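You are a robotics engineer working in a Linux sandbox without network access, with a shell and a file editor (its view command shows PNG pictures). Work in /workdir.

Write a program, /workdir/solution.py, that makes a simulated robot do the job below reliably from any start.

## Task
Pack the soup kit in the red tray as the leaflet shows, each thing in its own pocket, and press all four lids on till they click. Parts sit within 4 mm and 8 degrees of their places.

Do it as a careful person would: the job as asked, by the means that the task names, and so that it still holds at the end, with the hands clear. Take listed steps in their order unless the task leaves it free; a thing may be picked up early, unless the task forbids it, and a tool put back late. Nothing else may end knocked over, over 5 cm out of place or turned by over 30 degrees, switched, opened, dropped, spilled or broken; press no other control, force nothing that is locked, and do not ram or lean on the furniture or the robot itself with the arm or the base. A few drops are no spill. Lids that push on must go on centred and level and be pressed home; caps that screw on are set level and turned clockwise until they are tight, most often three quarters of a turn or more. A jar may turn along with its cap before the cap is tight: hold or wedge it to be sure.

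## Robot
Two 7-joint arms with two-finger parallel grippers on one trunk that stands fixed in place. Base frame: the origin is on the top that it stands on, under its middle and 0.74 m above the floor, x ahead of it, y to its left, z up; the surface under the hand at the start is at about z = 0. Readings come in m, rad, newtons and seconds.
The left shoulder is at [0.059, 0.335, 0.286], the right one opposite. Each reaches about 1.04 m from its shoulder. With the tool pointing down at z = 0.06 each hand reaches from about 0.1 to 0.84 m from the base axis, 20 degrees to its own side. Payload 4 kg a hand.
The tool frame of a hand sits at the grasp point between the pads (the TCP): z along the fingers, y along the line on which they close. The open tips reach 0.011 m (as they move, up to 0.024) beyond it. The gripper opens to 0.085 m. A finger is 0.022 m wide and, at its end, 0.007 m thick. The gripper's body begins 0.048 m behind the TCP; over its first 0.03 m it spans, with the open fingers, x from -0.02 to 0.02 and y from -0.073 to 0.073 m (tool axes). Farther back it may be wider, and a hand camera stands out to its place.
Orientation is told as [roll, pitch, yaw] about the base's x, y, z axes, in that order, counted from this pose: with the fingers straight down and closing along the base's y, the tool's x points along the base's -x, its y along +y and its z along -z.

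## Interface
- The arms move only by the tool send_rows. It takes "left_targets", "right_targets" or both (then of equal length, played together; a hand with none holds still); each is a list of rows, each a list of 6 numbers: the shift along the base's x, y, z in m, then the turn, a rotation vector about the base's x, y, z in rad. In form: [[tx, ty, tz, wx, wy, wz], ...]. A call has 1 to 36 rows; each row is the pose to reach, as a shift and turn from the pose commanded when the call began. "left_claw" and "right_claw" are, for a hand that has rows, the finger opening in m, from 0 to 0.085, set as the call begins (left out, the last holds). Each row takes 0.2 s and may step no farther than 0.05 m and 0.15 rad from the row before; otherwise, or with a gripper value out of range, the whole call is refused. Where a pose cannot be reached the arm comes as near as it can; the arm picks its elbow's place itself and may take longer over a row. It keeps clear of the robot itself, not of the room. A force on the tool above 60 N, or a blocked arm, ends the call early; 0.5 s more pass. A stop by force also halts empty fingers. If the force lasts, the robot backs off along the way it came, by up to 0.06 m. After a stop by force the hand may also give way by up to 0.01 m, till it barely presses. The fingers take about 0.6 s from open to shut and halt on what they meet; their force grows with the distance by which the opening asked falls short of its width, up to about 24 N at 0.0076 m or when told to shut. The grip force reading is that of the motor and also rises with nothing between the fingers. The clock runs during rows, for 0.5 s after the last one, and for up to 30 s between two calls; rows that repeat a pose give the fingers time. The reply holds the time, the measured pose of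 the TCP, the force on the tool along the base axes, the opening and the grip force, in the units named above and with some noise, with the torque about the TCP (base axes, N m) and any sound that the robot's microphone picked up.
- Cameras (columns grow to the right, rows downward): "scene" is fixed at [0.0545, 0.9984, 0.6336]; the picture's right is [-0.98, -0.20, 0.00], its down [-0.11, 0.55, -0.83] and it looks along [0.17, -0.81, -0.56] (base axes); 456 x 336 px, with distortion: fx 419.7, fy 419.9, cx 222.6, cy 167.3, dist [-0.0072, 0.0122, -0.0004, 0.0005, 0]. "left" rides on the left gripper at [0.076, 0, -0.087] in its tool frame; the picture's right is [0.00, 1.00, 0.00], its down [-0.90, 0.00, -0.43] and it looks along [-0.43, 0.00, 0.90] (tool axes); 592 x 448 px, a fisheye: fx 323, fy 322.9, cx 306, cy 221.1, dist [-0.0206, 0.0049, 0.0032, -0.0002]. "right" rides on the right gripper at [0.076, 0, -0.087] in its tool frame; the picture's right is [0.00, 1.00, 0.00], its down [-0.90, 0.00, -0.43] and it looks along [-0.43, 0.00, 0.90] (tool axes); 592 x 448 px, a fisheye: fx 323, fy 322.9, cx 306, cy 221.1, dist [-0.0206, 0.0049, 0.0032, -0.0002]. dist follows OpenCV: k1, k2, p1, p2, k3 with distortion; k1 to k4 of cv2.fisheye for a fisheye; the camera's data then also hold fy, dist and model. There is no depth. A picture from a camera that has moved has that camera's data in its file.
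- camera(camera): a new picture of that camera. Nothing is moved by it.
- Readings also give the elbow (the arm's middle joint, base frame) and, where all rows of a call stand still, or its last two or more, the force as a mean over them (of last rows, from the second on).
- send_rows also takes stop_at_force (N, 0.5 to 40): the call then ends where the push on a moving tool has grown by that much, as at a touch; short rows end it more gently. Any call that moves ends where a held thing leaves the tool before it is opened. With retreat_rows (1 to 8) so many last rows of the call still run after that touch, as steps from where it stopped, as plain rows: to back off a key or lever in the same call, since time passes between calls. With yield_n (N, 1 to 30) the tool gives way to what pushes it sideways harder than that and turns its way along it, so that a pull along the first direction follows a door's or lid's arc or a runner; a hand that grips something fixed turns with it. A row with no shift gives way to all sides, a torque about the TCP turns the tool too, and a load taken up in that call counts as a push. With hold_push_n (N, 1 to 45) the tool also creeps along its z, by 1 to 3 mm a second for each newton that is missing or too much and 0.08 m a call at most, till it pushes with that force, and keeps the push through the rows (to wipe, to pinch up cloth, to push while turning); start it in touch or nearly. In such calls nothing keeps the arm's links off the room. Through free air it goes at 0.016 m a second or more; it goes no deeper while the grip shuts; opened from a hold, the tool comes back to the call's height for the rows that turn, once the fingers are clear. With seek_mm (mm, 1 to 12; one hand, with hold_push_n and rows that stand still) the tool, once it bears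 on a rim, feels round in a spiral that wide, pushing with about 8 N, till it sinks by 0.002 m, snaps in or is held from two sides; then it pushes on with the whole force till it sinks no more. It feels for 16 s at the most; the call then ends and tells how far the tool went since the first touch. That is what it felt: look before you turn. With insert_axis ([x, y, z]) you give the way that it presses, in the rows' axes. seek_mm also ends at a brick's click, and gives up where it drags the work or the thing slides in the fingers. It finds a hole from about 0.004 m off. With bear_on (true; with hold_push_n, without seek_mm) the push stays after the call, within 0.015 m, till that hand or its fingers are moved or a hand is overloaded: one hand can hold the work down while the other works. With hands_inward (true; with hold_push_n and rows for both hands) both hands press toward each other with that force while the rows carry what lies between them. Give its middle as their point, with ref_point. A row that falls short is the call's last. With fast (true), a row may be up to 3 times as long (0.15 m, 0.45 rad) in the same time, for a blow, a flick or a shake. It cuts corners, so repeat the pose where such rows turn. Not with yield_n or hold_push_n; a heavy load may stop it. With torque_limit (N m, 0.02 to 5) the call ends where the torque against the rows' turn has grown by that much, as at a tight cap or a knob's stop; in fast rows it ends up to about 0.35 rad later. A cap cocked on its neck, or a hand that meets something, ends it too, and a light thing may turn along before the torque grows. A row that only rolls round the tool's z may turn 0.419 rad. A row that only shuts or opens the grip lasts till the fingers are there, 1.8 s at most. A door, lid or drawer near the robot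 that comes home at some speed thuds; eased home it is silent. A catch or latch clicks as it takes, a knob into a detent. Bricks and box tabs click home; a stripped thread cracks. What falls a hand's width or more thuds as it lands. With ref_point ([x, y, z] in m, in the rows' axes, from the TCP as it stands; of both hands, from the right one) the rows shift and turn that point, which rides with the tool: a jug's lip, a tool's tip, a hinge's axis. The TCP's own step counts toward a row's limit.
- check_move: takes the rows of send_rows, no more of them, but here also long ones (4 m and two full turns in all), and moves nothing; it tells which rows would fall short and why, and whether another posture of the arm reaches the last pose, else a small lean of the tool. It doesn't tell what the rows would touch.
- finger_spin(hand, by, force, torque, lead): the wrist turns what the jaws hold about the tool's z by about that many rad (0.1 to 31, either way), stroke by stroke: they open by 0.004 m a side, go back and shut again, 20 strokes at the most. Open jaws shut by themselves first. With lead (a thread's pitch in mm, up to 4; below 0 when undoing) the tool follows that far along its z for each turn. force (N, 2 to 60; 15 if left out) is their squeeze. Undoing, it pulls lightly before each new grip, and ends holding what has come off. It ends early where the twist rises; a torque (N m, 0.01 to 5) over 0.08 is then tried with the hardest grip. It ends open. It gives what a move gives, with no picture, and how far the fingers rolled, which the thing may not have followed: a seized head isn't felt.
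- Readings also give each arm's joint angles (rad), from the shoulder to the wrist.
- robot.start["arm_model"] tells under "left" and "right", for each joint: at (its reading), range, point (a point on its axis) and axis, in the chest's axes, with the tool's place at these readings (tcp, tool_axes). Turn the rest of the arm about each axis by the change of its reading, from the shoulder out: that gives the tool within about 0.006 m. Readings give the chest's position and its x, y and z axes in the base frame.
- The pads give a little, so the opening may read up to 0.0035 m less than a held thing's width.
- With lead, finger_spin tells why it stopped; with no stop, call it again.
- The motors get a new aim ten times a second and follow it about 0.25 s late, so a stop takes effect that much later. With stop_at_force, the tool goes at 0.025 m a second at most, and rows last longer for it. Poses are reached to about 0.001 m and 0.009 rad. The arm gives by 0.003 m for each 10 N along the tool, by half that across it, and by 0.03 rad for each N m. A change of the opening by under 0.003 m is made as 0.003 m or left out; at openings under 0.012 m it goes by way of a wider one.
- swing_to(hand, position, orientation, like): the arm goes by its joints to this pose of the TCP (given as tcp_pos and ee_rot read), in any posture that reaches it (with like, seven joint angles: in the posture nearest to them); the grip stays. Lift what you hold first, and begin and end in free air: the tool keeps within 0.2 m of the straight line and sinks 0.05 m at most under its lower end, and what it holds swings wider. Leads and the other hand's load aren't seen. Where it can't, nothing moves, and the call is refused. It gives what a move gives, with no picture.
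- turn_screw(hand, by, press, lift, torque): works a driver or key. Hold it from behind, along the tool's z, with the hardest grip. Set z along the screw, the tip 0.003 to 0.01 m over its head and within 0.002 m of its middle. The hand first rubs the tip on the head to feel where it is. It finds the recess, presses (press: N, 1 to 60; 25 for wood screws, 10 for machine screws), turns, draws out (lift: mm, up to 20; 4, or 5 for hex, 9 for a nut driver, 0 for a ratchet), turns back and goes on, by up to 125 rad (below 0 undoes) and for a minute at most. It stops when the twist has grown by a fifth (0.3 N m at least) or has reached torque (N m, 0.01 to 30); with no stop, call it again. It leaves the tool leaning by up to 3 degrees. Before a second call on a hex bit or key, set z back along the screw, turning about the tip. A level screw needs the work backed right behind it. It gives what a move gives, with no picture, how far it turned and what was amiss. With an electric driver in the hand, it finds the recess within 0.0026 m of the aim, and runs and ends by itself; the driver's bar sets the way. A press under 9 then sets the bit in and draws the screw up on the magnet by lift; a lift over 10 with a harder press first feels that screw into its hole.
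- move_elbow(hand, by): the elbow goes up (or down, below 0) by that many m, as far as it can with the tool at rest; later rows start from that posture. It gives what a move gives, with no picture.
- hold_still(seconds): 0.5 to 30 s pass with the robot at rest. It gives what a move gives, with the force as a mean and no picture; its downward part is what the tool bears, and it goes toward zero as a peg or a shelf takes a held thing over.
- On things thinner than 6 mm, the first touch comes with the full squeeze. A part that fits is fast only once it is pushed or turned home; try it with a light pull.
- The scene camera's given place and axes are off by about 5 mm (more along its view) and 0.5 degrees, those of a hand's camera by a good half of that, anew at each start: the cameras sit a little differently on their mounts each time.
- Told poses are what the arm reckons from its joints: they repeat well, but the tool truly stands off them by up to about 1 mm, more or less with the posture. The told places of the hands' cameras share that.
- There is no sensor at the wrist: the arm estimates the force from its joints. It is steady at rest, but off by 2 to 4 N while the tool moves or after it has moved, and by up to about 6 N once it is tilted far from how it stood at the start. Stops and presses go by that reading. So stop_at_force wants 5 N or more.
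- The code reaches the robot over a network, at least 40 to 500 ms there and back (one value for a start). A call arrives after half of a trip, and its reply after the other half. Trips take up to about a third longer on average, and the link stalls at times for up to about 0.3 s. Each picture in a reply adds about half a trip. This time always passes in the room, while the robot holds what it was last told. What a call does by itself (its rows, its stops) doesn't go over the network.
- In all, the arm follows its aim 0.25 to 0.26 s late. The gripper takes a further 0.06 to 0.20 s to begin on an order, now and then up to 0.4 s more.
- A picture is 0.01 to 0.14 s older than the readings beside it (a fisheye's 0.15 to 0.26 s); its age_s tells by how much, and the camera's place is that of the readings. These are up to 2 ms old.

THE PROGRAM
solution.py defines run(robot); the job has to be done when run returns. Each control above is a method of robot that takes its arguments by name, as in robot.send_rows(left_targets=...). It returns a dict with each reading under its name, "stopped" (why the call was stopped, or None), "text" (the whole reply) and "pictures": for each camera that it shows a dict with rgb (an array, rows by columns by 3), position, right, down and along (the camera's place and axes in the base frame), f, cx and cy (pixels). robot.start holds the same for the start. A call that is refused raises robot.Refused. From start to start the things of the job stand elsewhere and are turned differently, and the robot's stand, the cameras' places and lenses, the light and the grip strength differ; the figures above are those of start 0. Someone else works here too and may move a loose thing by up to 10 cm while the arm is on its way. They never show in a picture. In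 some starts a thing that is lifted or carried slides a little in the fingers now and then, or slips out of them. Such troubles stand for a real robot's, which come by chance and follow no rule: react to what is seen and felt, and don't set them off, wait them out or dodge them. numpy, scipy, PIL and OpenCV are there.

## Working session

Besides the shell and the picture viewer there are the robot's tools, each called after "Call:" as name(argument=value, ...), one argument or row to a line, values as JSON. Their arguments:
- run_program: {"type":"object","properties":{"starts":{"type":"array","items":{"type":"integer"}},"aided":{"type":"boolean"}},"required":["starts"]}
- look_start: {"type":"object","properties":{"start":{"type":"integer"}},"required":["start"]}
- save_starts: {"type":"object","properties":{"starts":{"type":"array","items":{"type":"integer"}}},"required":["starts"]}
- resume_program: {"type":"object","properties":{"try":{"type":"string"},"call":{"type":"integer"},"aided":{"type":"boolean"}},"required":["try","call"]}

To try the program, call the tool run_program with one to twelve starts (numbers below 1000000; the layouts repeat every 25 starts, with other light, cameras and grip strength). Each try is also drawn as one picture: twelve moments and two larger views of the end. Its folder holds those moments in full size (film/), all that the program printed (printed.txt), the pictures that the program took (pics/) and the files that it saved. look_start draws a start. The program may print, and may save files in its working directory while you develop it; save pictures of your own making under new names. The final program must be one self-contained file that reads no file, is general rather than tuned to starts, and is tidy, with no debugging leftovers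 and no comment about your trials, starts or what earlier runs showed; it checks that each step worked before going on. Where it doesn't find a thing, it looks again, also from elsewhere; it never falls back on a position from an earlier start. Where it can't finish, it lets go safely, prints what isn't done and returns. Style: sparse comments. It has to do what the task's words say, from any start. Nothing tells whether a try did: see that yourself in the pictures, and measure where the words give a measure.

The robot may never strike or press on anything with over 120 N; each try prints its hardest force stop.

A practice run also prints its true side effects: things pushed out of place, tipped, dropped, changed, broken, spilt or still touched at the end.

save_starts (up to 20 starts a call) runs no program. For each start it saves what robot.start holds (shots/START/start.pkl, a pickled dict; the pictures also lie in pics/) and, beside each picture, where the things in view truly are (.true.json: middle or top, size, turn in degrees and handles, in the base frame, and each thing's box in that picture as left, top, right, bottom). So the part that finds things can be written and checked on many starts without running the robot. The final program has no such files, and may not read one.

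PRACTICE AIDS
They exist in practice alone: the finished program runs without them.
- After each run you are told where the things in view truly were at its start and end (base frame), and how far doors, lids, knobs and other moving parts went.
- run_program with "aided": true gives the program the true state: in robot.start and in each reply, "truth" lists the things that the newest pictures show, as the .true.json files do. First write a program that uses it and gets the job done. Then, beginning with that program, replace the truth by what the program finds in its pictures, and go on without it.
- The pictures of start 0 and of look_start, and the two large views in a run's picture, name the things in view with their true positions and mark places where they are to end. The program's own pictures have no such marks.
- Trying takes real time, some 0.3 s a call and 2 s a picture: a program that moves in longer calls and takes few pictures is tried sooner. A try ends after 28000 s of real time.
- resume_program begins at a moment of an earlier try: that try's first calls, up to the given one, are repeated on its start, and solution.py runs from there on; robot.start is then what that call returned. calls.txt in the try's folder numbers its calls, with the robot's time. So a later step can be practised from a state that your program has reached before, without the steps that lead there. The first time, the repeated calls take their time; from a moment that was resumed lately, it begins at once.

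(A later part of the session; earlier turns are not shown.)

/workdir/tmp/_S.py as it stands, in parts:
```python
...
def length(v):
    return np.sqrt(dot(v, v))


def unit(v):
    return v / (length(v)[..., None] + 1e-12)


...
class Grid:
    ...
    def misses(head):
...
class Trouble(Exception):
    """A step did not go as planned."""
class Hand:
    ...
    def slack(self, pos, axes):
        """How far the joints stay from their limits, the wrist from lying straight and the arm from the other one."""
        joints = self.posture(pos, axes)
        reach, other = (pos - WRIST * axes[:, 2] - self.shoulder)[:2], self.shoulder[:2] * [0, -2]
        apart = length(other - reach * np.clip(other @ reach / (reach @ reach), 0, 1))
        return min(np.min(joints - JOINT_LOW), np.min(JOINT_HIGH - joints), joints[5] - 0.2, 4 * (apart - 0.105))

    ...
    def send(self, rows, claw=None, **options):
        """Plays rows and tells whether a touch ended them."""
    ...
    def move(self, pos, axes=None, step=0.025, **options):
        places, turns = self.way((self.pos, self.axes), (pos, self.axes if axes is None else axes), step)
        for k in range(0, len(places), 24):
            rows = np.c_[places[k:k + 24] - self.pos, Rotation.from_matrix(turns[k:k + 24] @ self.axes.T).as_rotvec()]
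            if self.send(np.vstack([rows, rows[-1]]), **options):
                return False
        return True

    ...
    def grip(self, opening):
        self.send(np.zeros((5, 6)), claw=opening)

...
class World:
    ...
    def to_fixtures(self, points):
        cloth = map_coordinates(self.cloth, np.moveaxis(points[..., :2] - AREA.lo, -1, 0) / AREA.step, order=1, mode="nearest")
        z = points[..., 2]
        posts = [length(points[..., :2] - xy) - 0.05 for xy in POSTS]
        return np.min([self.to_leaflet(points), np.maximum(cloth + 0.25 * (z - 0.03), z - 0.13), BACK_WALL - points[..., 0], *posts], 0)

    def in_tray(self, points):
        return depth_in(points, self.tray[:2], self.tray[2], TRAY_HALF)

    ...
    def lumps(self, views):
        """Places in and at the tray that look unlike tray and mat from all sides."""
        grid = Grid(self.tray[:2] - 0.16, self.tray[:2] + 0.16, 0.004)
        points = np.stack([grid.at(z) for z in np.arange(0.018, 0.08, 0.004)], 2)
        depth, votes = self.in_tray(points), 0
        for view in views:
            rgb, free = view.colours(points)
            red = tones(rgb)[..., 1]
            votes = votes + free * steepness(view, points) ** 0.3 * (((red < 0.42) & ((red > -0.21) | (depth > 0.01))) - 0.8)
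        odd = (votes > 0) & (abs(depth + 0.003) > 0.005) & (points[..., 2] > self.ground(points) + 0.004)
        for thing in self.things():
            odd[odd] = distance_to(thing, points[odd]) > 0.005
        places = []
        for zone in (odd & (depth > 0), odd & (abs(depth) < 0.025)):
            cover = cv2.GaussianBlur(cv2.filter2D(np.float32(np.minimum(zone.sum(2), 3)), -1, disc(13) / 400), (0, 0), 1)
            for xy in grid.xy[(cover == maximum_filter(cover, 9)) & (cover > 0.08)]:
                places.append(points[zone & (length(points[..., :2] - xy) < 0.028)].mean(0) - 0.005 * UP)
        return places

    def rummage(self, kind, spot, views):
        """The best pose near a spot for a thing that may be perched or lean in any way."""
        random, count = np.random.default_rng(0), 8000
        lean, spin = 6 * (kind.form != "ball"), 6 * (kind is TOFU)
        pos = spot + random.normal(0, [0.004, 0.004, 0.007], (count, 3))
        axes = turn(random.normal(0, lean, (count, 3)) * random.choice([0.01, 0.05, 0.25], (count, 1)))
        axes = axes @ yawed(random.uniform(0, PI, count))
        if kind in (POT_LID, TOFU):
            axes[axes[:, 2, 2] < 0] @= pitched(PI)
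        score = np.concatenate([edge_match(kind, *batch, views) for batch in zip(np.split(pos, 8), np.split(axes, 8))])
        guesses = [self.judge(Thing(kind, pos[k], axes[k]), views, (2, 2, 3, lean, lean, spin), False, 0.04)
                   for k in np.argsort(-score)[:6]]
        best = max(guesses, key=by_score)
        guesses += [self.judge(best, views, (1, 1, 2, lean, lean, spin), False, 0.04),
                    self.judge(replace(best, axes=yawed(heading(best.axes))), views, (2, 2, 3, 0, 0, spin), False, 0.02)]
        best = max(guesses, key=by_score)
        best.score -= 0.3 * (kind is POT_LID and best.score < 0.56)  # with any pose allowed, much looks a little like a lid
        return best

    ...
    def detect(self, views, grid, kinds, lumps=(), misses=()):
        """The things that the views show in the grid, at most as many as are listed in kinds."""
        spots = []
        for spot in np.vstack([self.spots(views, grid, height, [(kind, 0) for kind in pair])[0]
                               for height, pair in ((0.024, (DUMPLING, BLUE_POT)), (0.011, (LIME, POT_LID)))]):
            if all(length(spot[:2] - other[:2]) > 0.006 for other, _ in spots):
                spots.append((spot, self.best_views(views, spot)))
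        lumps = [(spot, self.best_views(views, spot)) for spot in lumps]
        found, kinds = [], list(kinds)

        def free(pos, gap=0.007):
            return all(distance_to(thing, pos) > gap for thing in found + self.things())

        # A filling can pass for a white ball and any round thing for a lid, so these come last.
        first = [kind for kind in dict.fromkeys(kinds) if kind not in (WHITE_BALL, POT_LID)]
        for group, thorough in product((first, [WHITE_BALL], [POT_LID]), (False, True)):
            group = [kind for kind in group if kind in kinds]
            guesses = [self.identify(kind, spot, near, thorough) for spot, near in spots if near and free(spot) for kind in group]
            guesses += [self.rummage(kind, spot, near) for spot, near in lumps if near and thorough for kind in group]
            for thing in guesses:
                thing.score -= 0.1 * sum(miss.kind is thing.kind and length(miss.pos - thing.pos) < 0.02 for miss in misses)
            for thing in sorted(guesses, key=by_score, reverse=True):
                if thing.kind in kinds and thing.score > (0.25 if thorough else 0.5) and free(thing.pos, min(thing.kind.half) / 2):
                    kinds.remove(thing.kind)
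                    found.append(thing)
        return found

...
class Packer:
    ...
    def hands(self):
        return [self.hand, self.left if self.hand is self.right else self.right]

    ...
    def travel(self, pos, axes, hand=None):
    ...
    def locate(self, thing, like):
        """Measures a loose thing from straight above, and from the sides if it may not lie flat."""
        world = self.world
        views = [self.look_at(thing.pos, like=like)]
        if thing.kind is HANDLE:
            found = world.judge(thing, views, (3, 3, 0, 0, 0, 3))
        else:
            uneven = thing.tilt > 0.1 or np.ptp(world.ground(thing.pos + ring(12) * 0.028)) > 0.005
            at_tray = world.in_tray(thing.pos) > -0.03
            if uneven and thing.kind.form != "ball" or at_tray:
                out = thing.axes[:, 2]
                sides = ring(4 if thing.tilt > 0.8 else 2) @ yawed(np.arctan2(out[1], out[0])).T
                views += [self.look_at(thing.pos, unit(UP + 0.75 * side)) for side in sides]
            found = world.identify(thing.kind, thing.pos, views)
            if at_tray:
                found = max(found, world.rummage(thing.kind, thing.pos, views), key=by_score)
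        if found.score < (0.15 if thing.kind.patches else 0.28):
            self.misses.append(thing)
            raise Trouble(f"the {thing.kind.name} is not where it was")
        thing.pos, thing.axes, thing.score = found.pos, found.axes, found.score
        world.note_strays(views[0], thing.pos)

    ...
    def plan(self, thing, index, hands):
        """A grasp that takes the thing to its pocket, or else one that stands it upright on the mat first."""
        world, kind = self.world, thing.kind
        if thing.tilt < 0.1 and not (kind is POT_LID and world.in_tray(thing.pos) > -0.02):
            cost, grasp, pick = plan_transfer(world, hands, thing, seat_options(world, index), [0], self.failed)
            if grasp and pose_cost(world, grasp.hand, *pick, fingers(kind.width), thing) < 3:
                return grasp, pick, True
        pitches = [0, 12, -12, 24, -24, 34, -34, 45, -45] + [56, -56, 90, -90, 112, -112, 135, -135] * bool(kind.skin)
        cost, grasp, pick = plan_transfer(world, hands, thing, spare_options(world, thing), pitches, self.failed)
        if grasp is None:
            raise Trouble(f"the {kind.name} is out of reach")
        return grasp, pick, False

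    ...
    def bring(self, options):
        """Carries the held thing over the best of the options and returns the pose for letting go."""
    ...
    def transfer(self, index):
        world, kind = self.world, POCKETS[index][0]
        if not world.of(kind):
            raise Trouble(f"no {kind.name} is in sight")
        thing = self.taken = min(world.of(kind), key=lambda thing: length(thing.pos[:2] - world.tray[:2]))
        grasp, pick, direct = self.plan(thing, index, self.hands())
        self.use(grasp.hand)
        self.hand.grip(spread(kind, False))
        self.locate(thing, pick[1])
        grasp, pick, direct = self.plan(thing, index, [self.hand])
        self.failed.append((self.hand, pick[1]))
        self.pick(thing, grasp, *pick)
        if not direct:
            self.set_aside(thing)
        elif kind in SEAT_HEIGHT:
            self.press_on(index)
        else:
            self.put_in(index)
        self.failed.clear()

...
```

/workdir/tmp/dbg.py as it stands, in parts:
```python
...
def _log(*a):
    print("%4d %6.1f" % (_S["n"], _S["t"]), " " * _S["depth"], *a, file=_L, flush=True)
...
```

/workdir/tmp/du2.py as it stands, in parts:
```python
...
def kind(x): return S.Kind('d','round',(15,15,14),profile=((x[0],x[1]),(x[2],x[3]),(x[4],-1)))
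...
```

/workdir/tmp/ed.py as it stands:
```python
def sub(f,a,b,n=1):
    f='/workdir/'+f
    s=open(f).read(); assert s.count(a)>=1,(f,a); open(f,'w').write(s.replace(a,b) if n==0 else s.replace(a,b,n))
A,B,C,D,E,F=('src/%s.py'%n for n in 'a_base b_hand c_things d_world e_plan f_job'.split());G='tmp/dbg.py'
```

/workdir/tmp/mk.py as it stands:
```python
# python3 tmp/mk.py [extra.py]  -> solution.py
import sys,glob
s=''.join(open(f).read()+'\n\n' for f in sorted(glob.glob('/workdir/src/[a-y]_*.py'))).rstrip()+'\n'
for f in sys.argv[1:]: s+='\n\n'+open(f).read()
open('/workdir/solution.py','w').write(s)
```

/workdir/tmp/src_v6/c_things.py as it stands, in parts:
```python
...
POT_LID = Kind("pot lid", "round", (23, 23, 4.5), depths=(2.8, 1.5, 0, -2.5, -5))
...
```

View /workdir/tmp/o.png

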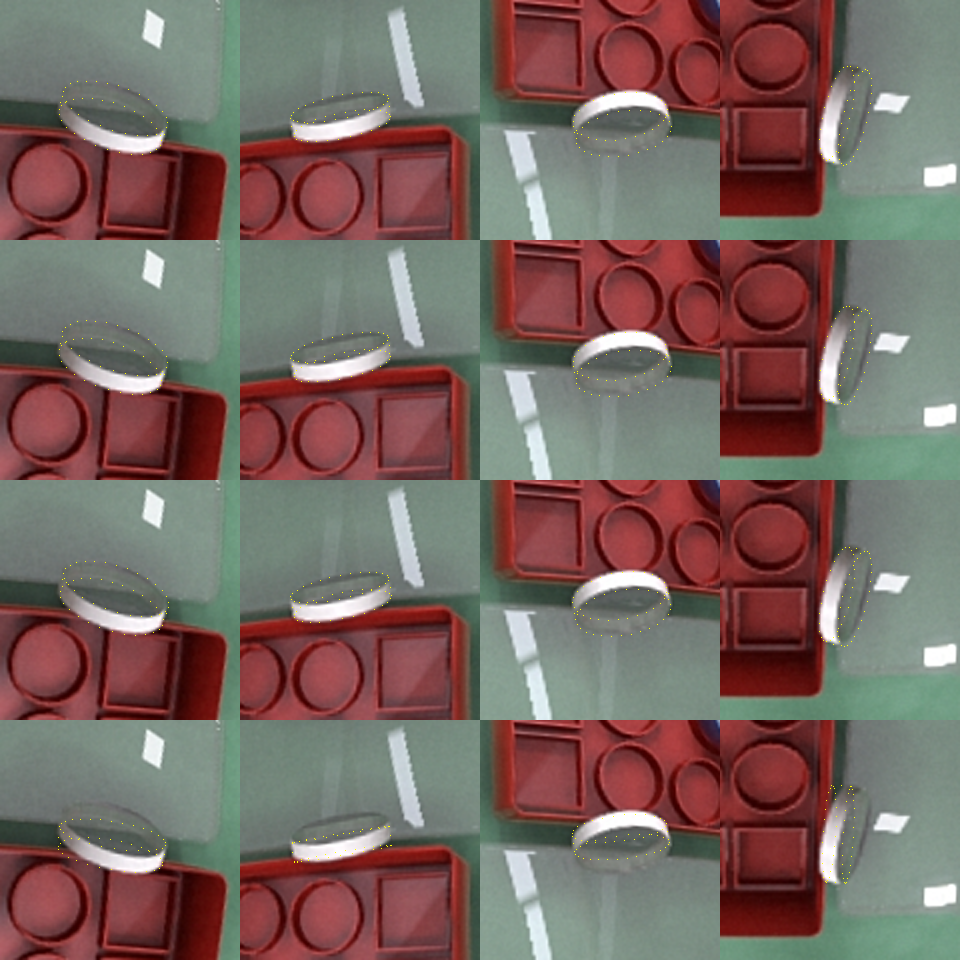

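```bash
cd /workdir/tmp; cat r7.py; cat > a.py <<'E'
from ed import *
sub(D,'best.score -= 0.3 * (kind is POT_LID and','best.score -= 0.2 * (kind is POT_LID and')
sub(D,'thing.score -= 0.1 * sum(miss.kind is thing.kind and length(miss.pos - thing.pos) < 0.02 for miss in misses)',
 'thing.score -= 0.1 * min(2, sum(miss.kind is thing.kind and length(miss.pos - thing.pos) < 0.02 for miss in misses))')
sub(D,'        return places\n','        return [place for place in places if self.to_fixtures(place[None]) > 0.02]\n')
sub(F,'else 0.28):','else 0.25):')
sub(F,'''            self.misses.append(thing)
''','')
sub(F,'''        grasp, pick, direct = self.plan(thing, index, self.hands())
''','''        self.misses.append(thing)
        grasp, pick, direct = self.plan(thing, index, self.hands())
''')
sub(F,'''        self.pick(thing, grasp, *pick)
''','''        self.pick(thing, grasp, *pick)
        self.misses.clear()
''')
sub(F,'+ [56, -56, 90, -90, 112, -112, 135, -135] * bool(kind.skin)','+ [56, -56, 70, -70, 90, -90, 112, -112, 135, -135] * int(thing.tilt > 0.7)')
E
python3 a.py; cat > rr.sh <<'E'
#!/bin/bash
# rr.sh NPACKED STOP_AFTER : build a resume harness
cat > /workdir/tmp/r8.py <<X
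def _resume(p): p.packed.update(range($1))
_transfer0=Packer.transfer
def _transfer(self,index):
    if index>$2: print("reached", index); raise SystemExit
    _transfer0(self,index)
Packer.transfer=_transfer
X
cd /workdir; python3 tmp/mk.py tmp/dbg.py tmp/r8.py
E
chmod +x rr.sh; ./rr.sh 5 5; sed -n '975,982p' ../runs/052_start131/calls.txt
```

```text
def _resume(p):
    p.packed.update(range(3))
_transfer0=Packer.transfer
def _transfer(self,index):
    if index>3: raise SystemExit
    _transfer0(self,index)
Packer.transfer=_transfer
LIMIT=2
975 1928.4 s send_rows
976 1930.6 s send_rows
977 1933.9 s send_rows
978 1935.3 s send_rows
979 1936.9 s send_rows
980 1941.0 s send_rows
981 1941.9 s move_elbow
982 1943.9 s send_rows
```

Call:
resume_program(
  try="052_start131",
  call=980,
)

```text
start 131: the program ran to its end; ended at 2257 s after 161 calls; force stops 0; side effects: none; picture: runs/054_start131/film.png
truly, at the start (base frame, m): black soup ball middle [0.252, 0.386, 0.023], turned 146.0 degrees; black soup ball middle [0.152, 0.345, 0.013], turned 57.0 degrees; black soup ball middle [0.23, 0.482, 0.023], turned -78.0 degrees; white fish ball middle [0.311, 0.334, 0.023], turned -89.0 degrees; white fish ball middle [0.312, 0.407, 0.023], turned -78.0 degrees; white fish ball middle [0.31, 0.479, 0.023], turned -83.0 degrees; fried tofu piece middle [0.391, 0.331, 0.022], turned -115.0 degrees; fried tofu piece middle [0.418, 0.486, 0.022], turned -111.0 degrees; dumpling middle [0.473, 0.33, 0.024], turned -91.0 degrees; dumpling middle [0.419, 0.396, 0.024], turned 16.0 degrees; small lime middle [0.375, 0.54, 0.013], turned 75.0 degrees; braised quail egg middle [0.561, 0.527, 0.012], turned -168.0 degrees; white seasoning pot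 middle [0.167, 0.421, 0.013], turned -54.0 degrees; yellow seasoning pot middle [0.172, 0.165, 0.013], turned 88.0 degrees; blue seasoning pot middle [0.232, 0.322, 0.023], turned -106.0 degrees; pot lid middle [0.178, -0.025, 0.011], turned 116.0 degrees
truly, at the end (base frame, m): black soup ball middle [0.252, 0.386, 0.023], turned 146.0 degrees; black soup ball middle [0.152, 0.345, 0.013], turned 57.0 degrees; black soup ball middle [0.23, 0.482, 0.023], turned -78.0 degrees; white fish ball middle [0.311, 0.334, 0.023], turned -89.0 degrees; white fish ball middle [0.312, 0.407, 0.023], turned -78.0 degrees; white fish ball middle [0.31, 0.479, 0.023], turned -83.0 degrees; fried tofu piece middle [0.391, 0.331, 0.022], turned -115.0 degrees; fried tofu piece middle [0.418, 0.486, 0.022], turned -111.0 degrees; dumpling middle [0.473, 0.33, 0.024], turned -91.0 degrees; dumpling middle [0.419, 0.396, 0.024], turned 16.0 degrees; small lime middle [0.375, 0.54, 0.013], turned 75.0 degrees; braised quail egg middle [0.561, 0.527, 0.012], turned -168.0 degrees; white seasoning pot middle [0.431, 0.248, 0.026], turned 49.0 degrees; yellow seasoning pot middle [0.43, 0.19, 0.026], turned 94.0 degrees; blue seasoning pot middle [0.431, 0.132, 0.026], turned -90.0 degrees; pot lid middle [0.43, 0.19, 0.037], turned 131.0 degrees
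161 reached 6
```

```bash
cd /workdir/tmp; ./rr.sh 1 1
```

```text
(no output)
```

Call:
resume_program(
  try="052_start126",
  call=235,
)

```text
start 126: the program ran to its end; ended at 776 s after 123 calls; force stops 0; side effects: none; picture: runs/055_start126/film.png
truly, at the start (base frame, m): black soup ball middle [0.223, 0.283, 0.023], turned -129.0 degrees; black soup ball middle [0.147, 0.288, 0.013], turned -58.0 degrees; black soup ball middle [0.156, 0.461, 0.013], turned 84.0 degrees; white fish ball middle [0.311, 0.334, 0.023], turned -89.0 degrees; white fish ball middle [0.312, 0.407, 0.023], turned -78.0 degrees; white fish ball middle [0.31, 0.479, 0.023], turned -83.0 degrees; fried tofu piece middle [0.391, 0.331, 0.022], turned -115.0 degrees; fried tofu piece middle [0.455, 0.472, 0.022], turned -27.0 degrees; dumpling middle [0.48, 0.366, 0.024], turned -164.0 degrees; dumpling middle [0.458, 0.422, 0.024], turned 5.0 degrees; small lime middle [0.328, 0.566, 0.013], turned 56.0 degrees; braised quail egg middle [0.55, 0.453, 0.011], turned 51.0 degrees; white seasoning pot middle [0.24, 0.209, 0.023], turned -136.0 degrees; yellow seasoning pot middle [0.161, 0.104, 0.013], turned 84.0 degrees; blue seasoning pot middle [0.15, 0.383, 0.013], turned -151.0 degrees; pot lid middle [0.252, -0.064, 0.015], turned 73.0 degrees
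truly, at the end (base frame, m): black soup ball middle [0.223, 0.283, 0.023], turned -129.0 degrees; black soup ball middle [0.147, 0.288, 0.013], turned -58.0 degrees; black soup ball middle [0.156, 0.461, 0.013], turned 84.0 degrees; white fish ball middle [0.311, 0.334, 0.023], turned -89.0 degrees; white fish ball middle [0.312, 0.407, 0.023], turned -78.0 degrees; white fish ball middle [0.31, 0.479, 0.023], turned -83.0 degrees; fried tofu piece middle [0.391, 0.331, 0.022], turned -115.0 degrees; fried tofu piece middle [0.455, 0.472, 0.022], turned -27.0 degrees; dumpling middle [0.48, 0.366, 0.024], turned -164.0 degrees; dumpling middle [0.458, 0.422, 0.024], turned 5.0 degrees; small lime middle [0.328, 0.566, 0.013], turned 56.0 degrees; braised quail egg middle [0.55, 0.453, 0.011], turned 51.0 degrees; white seasoning pot middle [0.43, 0.246, 0.026], turned -127.0 degrees; yellow seasoning pot middle [0.431, 0.188, 0.026], turned 80.0 degrees; blue seasoning pot middle [0.15, 0.383, 0.013], turned -151.0 degrees; pot lid middle [0.252, -0.064, 0.015], turned 73.0 degrees
123 reached 2
```

Call:
resume_program(
  try="052_start134",
  call=260,
)

```text
start 134: the program ran to its end; ended at 878 s after 153 calls; force stops 0; side effects: none; picture: runs/056_start134/film.png
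truly, at the start (base frame, m): black soup ball middle [0.262, 0.171, 0.023], turned 116.0 degrees; black soup ball middle [0.162, 0.33, 0.013], turned -155.0 degrees; black soup ball middle [0.229, 0.482, 0.023], turned -78.0 degrees; white fish ball middle [0.311, 0.335, 0.023], turned -89.0 degrees; white fish ball middle [0.312, 0.408, 0.023], turned -78.0 degrees; white fish ball middle [0.134, 0.493, 0.013], turned 24.0 degrees; fried tofu piece middle [0.391, 0.331, 0.022], turned -115.0 degrees; fried tofu piece middle [0.484, 0.516, 0.022], turned 97.0 degrees; dumpling middle [0.49, 0.323, 0.024], turned -74.0 degrees; dumpling middle [0.403, 0.41, 0.024], turned 77.0 degrees; small lime middle [0.348, 0.592, 0.013], turned -175.0 degrees; braised quail egg middle [0.574, 0.419, 0.012], turned -97.0 degrees; white seasoning pot middle [0.171, 0.419, 0.013], turned 71.0 degrees; yellow seasoning pot middle [0.213, 0.064, 0.023], turned 125.0 degrees; blue seasoning pot middle [0.183, 0.264, 0.02], turned -49.0 degrees; pot lid middle [0.216, -0.019, 0.015], turned 178.0 degrees
truly, at the end (base frame, m): black soup ball middle [0.262, 0.171, 0.023], turned 116.0 degrees; black soup ball middle [0.162, 0.33, 0.013], turned -155.0 degrees; black soup ball middle [0.229, 0.482, 0.023], turned -78.0 degrees; white fish ball middle [0.311, 0.335, 0.023], turned -89.0 degrees; white fish ball middle [0.312, 0.408, 0.023], turned -78.0 degrees; white fish ball middle [0.134, 0.493, 0.013], turned 24.0 degrees; fried tofu piece middle [0.391, 0.331, 0.022], turned -115.0 degrees; fried tofu piece middle [0.484, 0.516, 0.022], turned 97.0 degrees; dumpling middle [0.49, 0.323, 0.024], turned -74.0 degrees; dumpling middle [0.403, 0.41, 0.024], turned 77.0 degrees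; small lime middle [0.348, 0.592, 0.013], turned -175.0 degrees; braised quail egg middle [0.574, 0.419, 0.012], turned -97.0 degrees; white seasoning pot middle [0.43, 0.246, 0.026], turned -41.0 degrees; yellow seasoning pot middle [0.43, 0.188, 0.026], turned 91.0 degrees; blue seasoning pot middle [0.183, 0.264, 0.02], turned -48.0 degrees; pot lid middle [0.216, -0.019, 0.015], turned 178.0 degrees
153 reached 2
```

```bash
cd /workdir/tmp; cat > r6.py <<'E'
_aim0=Packer.aim
_D={"done":set(),"rng":None}
def _aim(self,index):
    if _D["rng"] is None: _D["rng"]=np.random.default_rng(int(abs(self.world.tray[0]*1e7))%100000)
    rng=_D["rng"]
    if index not in _D["done"] and index in _DROP:
        _D["done"].add(index);h=self.hand;w=self.world
        if rng.random()<0.35:
            pos,axes=self.bring(_aim0(self,index)); p=h.pos+np.r_[rng.normal(0,.005,2),0];h.move(p);h.grip(h.opening+0.012)
        else:
            for _ in range(50):
                f=rng.uniform(0.45,1.0)
                p=h.pos+(w.seats[index].pos-h.pos)*[f,f,0]+np.r_[rng.normal(0,.025,2),0]
                if w.to_fixtures(p[None])[0]>0.07 and h.slack(p,h.axes)>0.1 and w.in_tray(p)>-0.03: break
            d=unit(p-h.pos)
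            self.travel(p-0.03*d,h.axes)
            h.send(np.c_[np.outer([.015,.03,.045,.06],d),np.zeros((4,3))],claw=h.opening+0.012)
        _log("DROP",self.held.kind.name,"at",p*1000,"tray",(p-[*w.tray[:2],0])*1000)
        self.held=None
        globals()["LIMIT"]+=1
        raise Trouble("drop")
    return _aim0(self,index)
Packer.aim=_aim
_DROP=(0,2,3,4,5,6,7)
LIMIT=5
_transfer0=Packer.transfer
def _transfer(self,index):
    if index>max(_DROP): _log("PRINT all placed"); print("all placed"); raise SystemExit
    _transfer0(self,index)
Packer.transfer=_transfer
E
cd ..; python3 tmp/mk.py tmp/dbg.py tmp/r6.py
```

```text
(no output)
```

Call:
run_program(
  starts=[151,153,155,157,163],
  aided=true,
)

```text
start 151: the program ran to its end; ended at 3220 s after 1447 calls; force stops 0; side effects: none; picture: runs/057_start151/film.png
truly, at the start (base frame, m): black soup ball middle [0.223, 0.283, 0.023], turned -129.0 degrees; black soup ball middle [0.147, 0.288, 0.013], turned -58.0 degrees; black soup ball middle [0.156, 0.461, 0.013], turned 84.0 degrees; white fish ball middle [0.311, 0.335, 0.023], turned -89.0 degrees; white fish ball middle [0.312, 0.408, 0.023], turned -78.0 degrees; white fish ball middle [0.31, 0.479, 0.023], turned -83.0 degrees; fried tofu piece middle [0.391, 0.331, 0.022], turned -115.0 degrees; fried tofu piece middle [0.455, 0.472, 0.022], turned -27.0 degrees; dumpling middle [0.48, 0.366, 0.024], turned -164.0 degrees; dumpling middle [0.458, 0.422, 0.024], turned 5.0 degrees; small lime middle [0.328, 0.566, 0.013], turned 56.0 degrees; braised quail egg middle [0.55, 0.454, 0.011], turned 51.0 degrees; white seasoning pot middle [0.24, 0.209, 0.023], turned -136.0 degrees; yellow seasoning pot middle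 [0.161, 0.104, 0.013], turned 84.0 degrees; blue seasoning pot middle [0.15, 0.383, 0.013], turned -151.0 degrees; pot lid middle [0.252, -0.064, 0.015], turned 73.0 degrees
truly, at the end (base frame, m): black soup ball middle [0.223, 0.283, 0.023], turned -129.0 degrees; black soup ball middle [0.147, 0.288, 0.013], turned -58.0 degrees; black soup ball middle [0.156, 0.461, 0.013], turned 84.0 degrees; white fish ball middle [0.321, 0.257, 0.026], turned 145.0 degrees; white fish ball middle [0.323, 0.214, 0.024], turned 39.0 degrees; white fish ball middle [0.31, 0.479, 0.023], turned -83.0 degrees; fried tofu piece middle [0.391, 0.331, 0.022], turned -115.0 degrees; fried tofu piece middle [0.455, 0.472, 0.022], turned -27.0 degrees; dumpling middle [0.48, 0.366, 0.024], turned -164.0 degrees; dumpling middle [0.458, 0.422, 0.024], turned 5.0 degrees; small lime middle [0.328, 0.566, 0.013], turned 56.0 degrees; braised quail egg middle [0.55, 0.454, 0.011], turned 51.0 degrees; white seasoning pot middle [0.431, 0.247, 0.026], turned 57.0 degrees; yellow seasoning pot middle [0.43, 0.188, 0.026], turned 69.0 degrees; blue seasoning pot middle [0.429, 0.129, 0.026], turned -121.0 degrees; pot lid middle [0.431, 0.247, 0.037], turned 107.0 degrees
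99 Trouble: the white pot has moved
188 Trouble: drop
280 Trouble: stopped in row 18 (left hand): the held thing left the tool; the commanded pose is now the measured one
494 Trouble: drop
581 Trouble: stopped in row 7 (left hand): the held thing left the tool; the commanded pose is now the measured one
716 Trouble: drop
889 Trouble: drop
1050 Trouble: drop
1186 Trouble: drop
1347 Trouble: drop
1447 all placed

start 153: the program ran to its end; ended at 2942 s after 1519 calls; force stops 0; side effects: none; picture: runs/057_start153/film.png
truly, at the start (base frame, m): black soup ball middle [0.205, 0.211, 0.023], turned -104.0 degrees; black soup ball middle [0.142, 0.425, 0.013], turned 98.0 degrees; black soup ball middle [0.23, 0.482, 0.023], turned -78.0 degrees; white fish ball middle [0.311, 0.334, 0.023], turned -89.0 degrees; white fish ball middle [0.312, 0.407, 0.023], turned -78.0 degrees; white fish ball middle [0.147, 0.494, 0.013], turned -128.0 degrees; fried tofu piece middle [0.453, 0.38, 0.022], turned -21.0 degrees; fried tofu piece middle [0.39, 0.505, 0.022], turned 31.0 degrees; dumpling middle [0.495, 0.32, 0.024], turned -2.0 degrees; dumpling middle [0.443, 0.553, 0.014], turned -179.0 degrees; small lime middle [0.317, 0.556, 0.013], turned -11.0 degrees; braised quail egg middle [0.471, 0.458, 0.022], turned 139.0 degrees; white seasoning pot middle [0.147, 0.225, 0.013], turned 152.0 degrees; yellow seasoning pot middle [0.194, -0.07, 0.023], turned -138.0 degrees; blue seasoning pot middle [0.141, 0.293, 0.013], turned -98.0 degrees; pot lid middle [0.2, 0.002, 0.015], turned 19.0 degrees
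truly, at the end (base frame, m): black soup ball middle [0.205, 0.211, 0.023], turned -104.0 degrees; black soup ball middle [0.142, 0.425, 0.013], turned 98.0 degrees; black soup ball middle [0.23, 0.482, 0.023], turned -78.0 degrees; white fish ball middle [0.322, 0.257, 0.025], turned -39.0 degrees; white fish ball middle [0.323, 0.215, 0.025], turned -7.0 degrees; white fish ball middle [0.147, 0.494, 0.013], turned -128.0 degrees; fried tofu piece middle [0.453, 0.38, 0.022], turned -21.0 degrees; fried tofu piece middle [0.39, 0.505, 0.022], turned 31.0 degrees; dumpling middle [0.495, 0.32, 0.024], turned -2.0 degrees; dumpling middle [0.443, 0.553, 0.014], turned -179.0 degrees; small lime middle [0.317, 0.556, 0.013], turned -11.0 degrees; braised quail egg middle [0.471, 0.458, 0.022], turned 139.0 degrees; white seasoning pot middle [0.43, 0.248, 0.026], turned 30.0 degrees; yellow seasoning pot middle [0.43, 0.19, 0.026], turned -103.0 degrees; blue seasoning pot middle [0.431, 0.13, 0.026], turned 100.0 degrees; pot lid middle [0.43, 0.248, 0.037], turned 67.0 degrees
111 Trouble: drop
305 Trouble: drop
468 Trouble: drop
643 Trouble: drop
835 Trouble: drop
1110 Trouble: the pot lid does not go on
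1242 Trouble: drop
1409 Trouble: drop
1519 all placed

start 155: the program ran to its end; ended at 1130 s after 507 calls; force stops 0; side effects: none; picture: runs/057_start155/film.png
truly, at the start (base frame, m): black soup ball middle [0.277, 0.286, 0.023], turned 37.0 degrees; black soup ball middle [0.229, 0.307, 0.023], turned -93.0 degrees; black soup ball middle [0.153, 0.391, 0.013], turned -41.0 degrees; white fish ball middle [0.311, 0.235, 0.023], turned -89.0 degrees; white fish ball middle [0.144, 0.3, 0.013], turned -137.0 degrees; white fish ball middle [0.31, 0.379, 0.023], turned -83.0 degrees; fried tofu piece middle [0.371, 0.217, 0.022], turned -169.0 degrees; fried tofu piece middle [0.405, 0.305, 0.022], turned -46.0 degrees; dumpling middle [0.464, 0.264, 0.024], turned -167.0 degrees; dumpling middle [0.532, 0.447, 0.014], turned 146.0 degrees; small lime middle [0.389, 0.383, 0.023], turned -82.0 degrees; braised quail egg middle [0.506, 0.368, 0.022], turned -59.0 degrees; white seasoning pot middle [0.237, 0.107, 0.023], turned -174.0 degrees; yellow seasoning pot middle [0.217, -0.065, 0.023], turned -179.0 degrees; blue seasoning pot middle [0.16, 0.202, 0.013], turned 109.0 degrees; pot lid middle [0.076, -0.181, 0.005], turned -72.0 degrees
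truly, at the end (base frame, m): black soup ball middle [0.277, 0.286, 0.023], turned 37.0 degrees; black soup ball middle [0.229, 0.307, 0.023], turned -93.0 degrees; black soup ball middle [0.153, 0.391, 0.013], turned -41.0 degrees; white fish ball middle [0.311, 0.235, 0.023], turned -89.0 degrees; white fish ball middle [0.144, 0.3, 0.013], turned -137.0 degrees; white fish ball middle [0.31, 0.379, 0.023], turned -83.0 degrees; fried tofu piece middle [0.371, 0.217, 0.022], turned -169.0 degrees; fried tofu piece middle [0.405, 0.305, 0.022], turned -46.0 degrees; dumpling middle [0.464, 0.264, 0.024], turned -167.0 degrees; dumpling middle [0.532, 0.447, 0.014], turned 146.0 degrees; small lime middle [0.389, 0.383, 0.023], turned -82.0 degrees; braised quail egg middle [0.506, 0.368, 0.022], turned -59.0 degrees; white seasoning pot middle [0.323, 0.156, 0.032], turned -168.0 degrees; yellow seasoning pot middle [0.217, -0.065, 0.023], turned -179.0 degrees; blue seasoning pot middle [0.16, 0.202, 0.013], turned 109.0 degrees; pot lid middle [0.076, -0.181, 0.005], turned -72.0 degrees
109 Trouble: drop
174 Trouble: the white pot is out of reach
240 Trouble: the white pot is out of reach
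306 Trouble: the white pot is out of reach
372 Trouble: the white pot is out of reach
438 Trouble: the white pot is out of reach
504 Trouble: the white pot is out of reach
507 Not done: white pot, yellow pot, blue pot, pot lid, pot lid, pot lid, white ball, white ball, white ball, black ball, black ball, black ball, tofu, tofu, dumpling, dumpling, lime, egg, tray lid
calls 507 t 1129.5 cpu 414

start 157: the program ran to its end; ended at 4053 s after 1768 calls; force stops 0; side effects: none; picture: runs/057_start157/film.png
truly, at the start (base frame, m): black soup ball middle [0.278, 0.422, 0.023], turned 177.0 degrees; black soup ball middle [0.155, 0.411, 0.013], turned 171.0 degrees; black soup ball middle [0.229, 0.482, 0.023], turned -78.0 degrees; white fish ball middle [0.311, 0.335, 0.023], turned -89.0 degrees; white fish ball middle [0.157, 0.336, 0.013], turned 140.0 degrees; white fish ball middle [0.145, 0.509, 0.013], turned -124.0 degrees; fried tofu piece middle [0.391, 0.331, 0.022], turned -115.0 degrees; fried tofu piece middle [0.391, 0.404, 0.022], turned -99.0 degrees; dumpling middle [0.485, 0.346, 0.024], turned -136.0 degrees; dumpling middle [0.469, 0.406, 0.024], turned -80.0 degrees; small lime middle [0.368, 0.457, 0.023], turned 163.0 degrees; braised quail egg middle [0.474, 0.583, 0.012], turned -22.0 degrees; white seasoning pot middle [0.156, 0.25, 0.013], turned 72.0 degrees; yellow seasoning pot middle [0.139, 0.152, 0.013], turned 43.0 degrees; blue seasoning pot middle [0.229, 0.172, 0.023], turned 43.0 degrees; pot lid middle [0.134, 0.014, 0.005], turned -100.0 degrees
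truly, at the end (base frame, m): black soup ball middle [0.278, 0.422, 0.023], turned 177.0 degrees; black soup ball middle [0.155, 0.411, 0.013], turned 171.0 degrees; black soup ball middle [0.23, 0.482, 0.023], turned -78.0 degrees; white fish ball middle [0.33, 0.26, 0.026], turned 176.0 degrees; white fish ball middle [0.329, 0.221, 0.026], turned 130.0 degrees; white fish ball middle [0.145, 0.509, 0.013], turned -124.0 degrees; fried tofu piece middle [0.391, 0.331, 0.022], turned -115.0 degrees; fried tofu piece middle [0.391, 0.404, 0.022], turned -99.0 degrees; dumpling middle [0.485, 0.346, 0.024], turned -136.0 degrees; dumpling middle [0.469, 0.406, 0.024], turned -80.0 degrees; small lime middle [0.368, 0.457, 0.023], turned 163.0 degrees; braised quail egg middle [0.474, 0.583, 0.012], turned -22.0 degrees; white seasoning pot middle [0.437, 0.248, 0.026], turned -179.0 degrees; yellow seasoning pot middle [0.436, 0.189, 0.026], turned 12.0 degrees; blue seasoning pot middle [0.437, 0.13, 0.026], turned 63.0 degrees; pot lid middle [0.437, 0.248, 0.037], turned -56.0 degrees
105 Trouble: drop
290 Trouble: drop
407 Trouble: drop
600 Trouble: drop
747 Trouble: drop
1026 Trouble: the pot lid does not go on
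1146 Trouble: the pot lid has slid in the fingers
1272 Trouble: drop
1351 Trouble: the white ball is out of reach
1432 Trouble: the white ball is out of reach
1513 Trouble: the white ball is out of reach
1685 Trouble: drop
1764 Trouble: the white ball is out of reach
1768 Not done: white ball, white ball, black ball, black ball, black ball, tofu, tofu, dumpling, dumpling, lime, egg, tray lid
calls 1768 t 4053.2 cpu 437

start 163: the program ran to its end; ended at 3019 s after 1439 calls; force stops 0; side effects: none; picture: runs/057_start163/film.png
truly, at the start (base frame, m): black soup ball middle [0.245, 0.31, 0.023], turned -60.0 degrees; black soup ball middle [0.147, 0.357, 0.013], turned 117.0 degrees; black soup ball middle [0.141, 0.192, 0.013], turned 133.0 degrees; white fish ball middle [0.311, 0.235, 0.023], turned -89.0 degrees; white fish ball middle [0.312, 0.308, 0.023], turned -78.0 degrees; white fish ball middle [0.31, 0.379, 0.023], turned -83.0 degrees; fried tofu piece middle [0.417, 0.263, 0.022], turned 47.0 degrees; fried tofu piece middle [0.524, 0.415, 0.018], turned 151.0 degrees; dumpling middle [0.472, 0.23, 0.024], turned -91.0 degrees; dumpling middle [0.469, 0.306, 0.024], turned -80.0 degrees; small lime middle [0.351, 0.436, 0.013], turned -59.0 degrees; braised quail egg middle [0.415, 0.333, 0.022], turned -178.0 degrees; white seasoning pot middle [0.152, 0.259, 0.013], turned -168.0 degrees; yellow seasoning pot middle [0.148, -0.171, 0.013], turned 5.0 degrees; blue seasoning pot middle [0.243, 0.212, 0.023], turned -35.0 degrees; pot lid middle [0.213, -0.121, 0.015], turned 110.0 degrees
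truly, at the end (base frame, m): black soup ball middle [0.245, 0.31, 0.023], turned -60.0 degrees; black soup ball middle [0.147, 0.357, 0.013], turned 117.0 degrees; black soup ball middle [0.141, 0.192, 0.013], turned 133.0 degrees; white fish ball middle [0.322, 0.157, 0.026], turned -128.0 degrees; white fish ball middle [0.312, 0.308, 0.023], turned -78.0 degrees; white fish ball middle [0.31, 0.379, 0.023], turned -83.0 degrees; fried tofu piece middle [0.417, 0.263, 0.022], turned 47.0 degrees; fried tofu piece middle [0.525, 0.415, 0.018], turned 152.0 degrees; dumpling middle [0.472, 0.23, 0.024], turned -91.0 degrees; dumpling middle [0.469, 0.306, 0.024], turned -80.0 degrees; small lime middle [0.351, 0.436, 0.013], turned -59.0 degrees; braised quail egg middle [0.415, 0.333, 0.022], turned -178.0 degrees; white seasoning pot middle [0.431, 0.146, 0.026], turned -153.0 degrees; yellow seasoning pot middle [0.43, 0.087, 0.026], turned -25.0 degrees; blue seasoning pot middle [0.43, 0.029, 0.026], turned -6.0 degrees; pot lid middle [0.431, 0.146, 0.037], turned 152.0 degrees
131 Trouble: drop
294 Trouble: drop
429 Trouble: drop
570 Trouble: drop
815 Trouble: the pot lid does not go on
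966 Trouble: drop
1107 Trouble: drop
1172 Trouble: the white ball is out of reach
1238 Trouble: the white ball is out of reach
1304 Trouble: the white ball is out of reach
1370 Trouble: the white ball is out of reach
1436 Trouble: the white ball is out of reach
1439 Not done: white ball, white ball, white ball, black ball, black ball, black ball, tofu, tofu, dumpling, dumpling, lime, egg, tray lid
calls 1439 t 3019.0 cpu 406
```

```bash
cd /workdir; for s in 155 157 163; do echo == $s; grep -E "found|locate|PRINT|DROP|turn_over|track_tray" runs/057_start$s/log.txt | tail -$([ $s = 157 ] && echo 42 || echo 6) | sed -E 's/trli[^ ]* //; s/(eg|li|blba|du|to)\([^)]*\)(t[0-9]+ )?[0-9.]+ ?//g' | cut -c1-190; done; echo == 151; sed -n '/^  9[0-9] /p' runs/057_start151/log.txt | cut -c1-200 | tail -8
```

```text
== 155
 372  793.9  PRINT Trouble: the white pot is out of reach
 438  944.2     found 19 of 19 yepo(217,-65,23)0.79 blpo(159,200,13)0.54 whpo(322,155,32)t23 0.41 whba(311,379,23)0.83 whba(311,233,23)0.82 whba(145,298,13)0.65 popopo
 438  944.2  PRINT Trouble: the white pot is out of reach
 504 1095.2     found 19 of 19 yepo(217,-65,23)0.81 blpo(159,201,13)0.56 whpo(322,155,31)t25 0.39 whba(311,233,23)0.83 whba(311,379,23)0.82 whba(144,299,13)0.66 popopo
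 504 1095.2  PRINT Trouble: the white pot is out of reach
 507 1129.5  PRINT Not done: white pot, yellow pot, blue pot, pot lid, pot lid, pot lid, white ball, white ball, white ball, black ball, black ball, black ball, tofu, tofu, dumpling, dumplin
== 157
 600 1375.9  PRINT Trouble: drop
 667 1526.0     found 15 of 15 whba(311,334,23)0.83 whba(156,336,13)0.67 whba(145,509,13)0.65 popo
 681 1572.9   locate <pot lid [377.5 147.9  25. ] tilt 0 yaw 120 s0.69> 
 701 1615.0   locate <pot lid [238.3 161.   14.5] tilt 0 yaw 0 s0.68> 
 733 1686.6   locate <pot lid [ 137.  -209.5    4.5] tilt 0 yaw 0 s0.45> 
 747 1727.7    DROP pot lid at [356.2  80.4  86.4] tray [-28.7 -93.2  86.4]
 747 1727.7  PRINT Trouble: drop
 813 1872.7     found 14 of 14 whba(311,334,23)0.82 whba(156,336,13)0.67 whba(145,509,13)0.64 po
 824 1906.1   locate <pot lid [342.2  42.6  21.1] tilt 21 yaw 86 s0.66> cpu 2.3
 841 1947.3   locate <pot lid [289.3   9.9  14.5] tilt 0 yaw 0 s0.73> 
1011 2234.7    turn_over
1026 2296.9  PRINT Trouble: the pot lid does not go on
1103 2469.6     found 14 of 14 whba(311,334,23)0.82 whba(156,335,13)0.66 whba(144,509,13)0.65 po
1110 2504.7   locate <pot lid [292.7  11.   14.5] tilt 0 yaw 0 s0.72> 
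1146 2582.1  PRINT Trouble: the pot lid has slid in the fingers
1218 2744.5     found 14 of 14 whba(311,334,23)0.82 whba(156,336,13)0.68 whba(145,509,13)0.64 po
1223 2771.8   locate <pot lid [293.4  11.9  14.5] tilt 0 yaw 0 s0.70> 
1250 2831.4   locate <white ball [311.5 334.3  23. ] tilt 0 yaw 0 s0.83> | true white fish ball [-0.5  0.7  0. ] 
1266 2860.6    track_tray 388.7 174.0 -0.02 
1272 2869.9    DROP white ball at [327.9 244.   93.7] tray [-60.8  70.   93.7]
1272 2869.9  PRINT Trouble: drop
1337 3014.8     found 13 of 13 whba(156,335,13)0.65 whba(144,509,13)0.65 whba(325,254,25)0.75
1351 3062.9   locate <white ball [325.9 255.   25.2] tilt 0 yaw 156 s0.67> | true white fish ball [-0.9  0.   0.8] 
1351 3062.9  PRINT Trouble: the white ball is out of reach
1418 3211.9     found 13 of 13 whba(156,336,13)0.67 whba(145,509,13)0.65 whba(325,254,25)0.63
1432 3264.7   locate <white ball [325.9 254.9  25.2] tilt 0 yaw 142 s0.66> | true white fish ball [-0.9  0.1  0.8] 
1432 3264.7  PRINT Trouble: the white ball is out of reach
1499 3413.5     found 13 of 13 whba(156,336,13)0.67 whba(145,509,13)0.63 whba(325,254,25)0.54
1513 3468.3   locate <white ball [325.8 254.9  25.2] tilt 0 yaw 156 s0.67> | true white fish ball [-0.8  0.1  0.8] 
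1513 3468.3  PRINT Trouble: the white ball is out of reach
1580 3617.4     found 13 of 13 whba(156,335,13)0.66 whba(144,509,13)0.64 whba(325,254,25)0.54
1593 3669.7   locate <white ball [325.3 255.   26. ] tilt 0 yaw 50 s0.67> | true white fish ball [-0.3  0.  -0. ] 
1614 3706.2    track_tray 389.0 173.9 -0.03 
1631 3734.2     track_tray 388.7 173.8 -0.11 
1637 3750.2   locate <white ball [157.2 336.1  13. ] tilt 0 yaw 0 s0.68> | true white fish ball [-0.2 -0.1  0. ] 
1668 3814.3   locate <white ball [249.8 270.7  23. ] tilt 0 yaw 0 s0.82> | true white fish ball [-0.8  0.3  0. ] 
1685 3844.8    DROP white ball at [341.9 227.6  93.9] tray [-46.8  53.8  93.9]
1685 3844.8  PRINT Trouble: drop
1751 3989.6     found 12 of 12 whba(145,509,13)0.64 whba(328,220,25)0.78
1764 4041.8   locate <white ball [328.7 221.   25.3] tilt 0 yaw 157 s0.71> | true white fish ball [ 0.3 -0.   0.7] 
1764 4041.8  PRINT Trouble: the white ball is out of reach
1768 4053.2  PRINT Not done: white ball, white ball, black ball, black ball, black ball, tofu, tofu, dumpling, dumpling, lime, egg, tray lid
== 163
1304 2686.9  PRINT Trouble: the white ball is out of reach
1370 2835.6     found 13 of 13 whba(311,306,23)0.81 whba(309,379,23)0.81 whba(321,155,25)0.49
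1370 2835.6  PRINT Trouble: the white ball is out of reach
1436 2990.3     found 13 of 13 whba(311,307,23)0.82 whba(309,378,23)0.79 whba(321,156,24)0.51
1436 2990.3  PRINT Trouble: the white ball is out of reach
1439 3019.0  PRINT Not done: white ball, white ball, white ball, black ball, black ball, black ball, tofu, tofu, dumpling, dumpling, lime, egg, tray lid
== 151
  94  215.8   locate <white pot [238.8 209.2  23. ] tilt 0 yaw 0 s0.84> | true white seasoning pot [ 1.2 -0.2  0. ] 
  94  215.8   plan [<right off [ 0.  0. 20.] pitch 0>, [[238.8 209.2  43. ], ax(yaw 180 slant 0)], True] 
  94  215.8   pick <white pot [238.8 209.2  23. ] tilt 0 yaw 0 s0.84> <right off [ 0.  0. 20.] pitch 0> [238.8 209.2  43. ] ax(yaw 180 slant 0)
  95  218.7    grip 53.0 -> at [163.  209.7 105.5] ax(yaw -180 slant 0) F [ 1.3 -0.6  1.8] open 53.1/0.1N 
  97  221.4    settle err [-0.3  0.  -0.1] 
  99  222.4    fit in pick <white pot [231.9 211.1  23. ] tilt 0 yaw 0 s0.09> moved [-6.9  1.9  0. ] colour 0.93 
  99  222.4  PRINT Trouble: the white pot has moved
  99  222.4  recover
```

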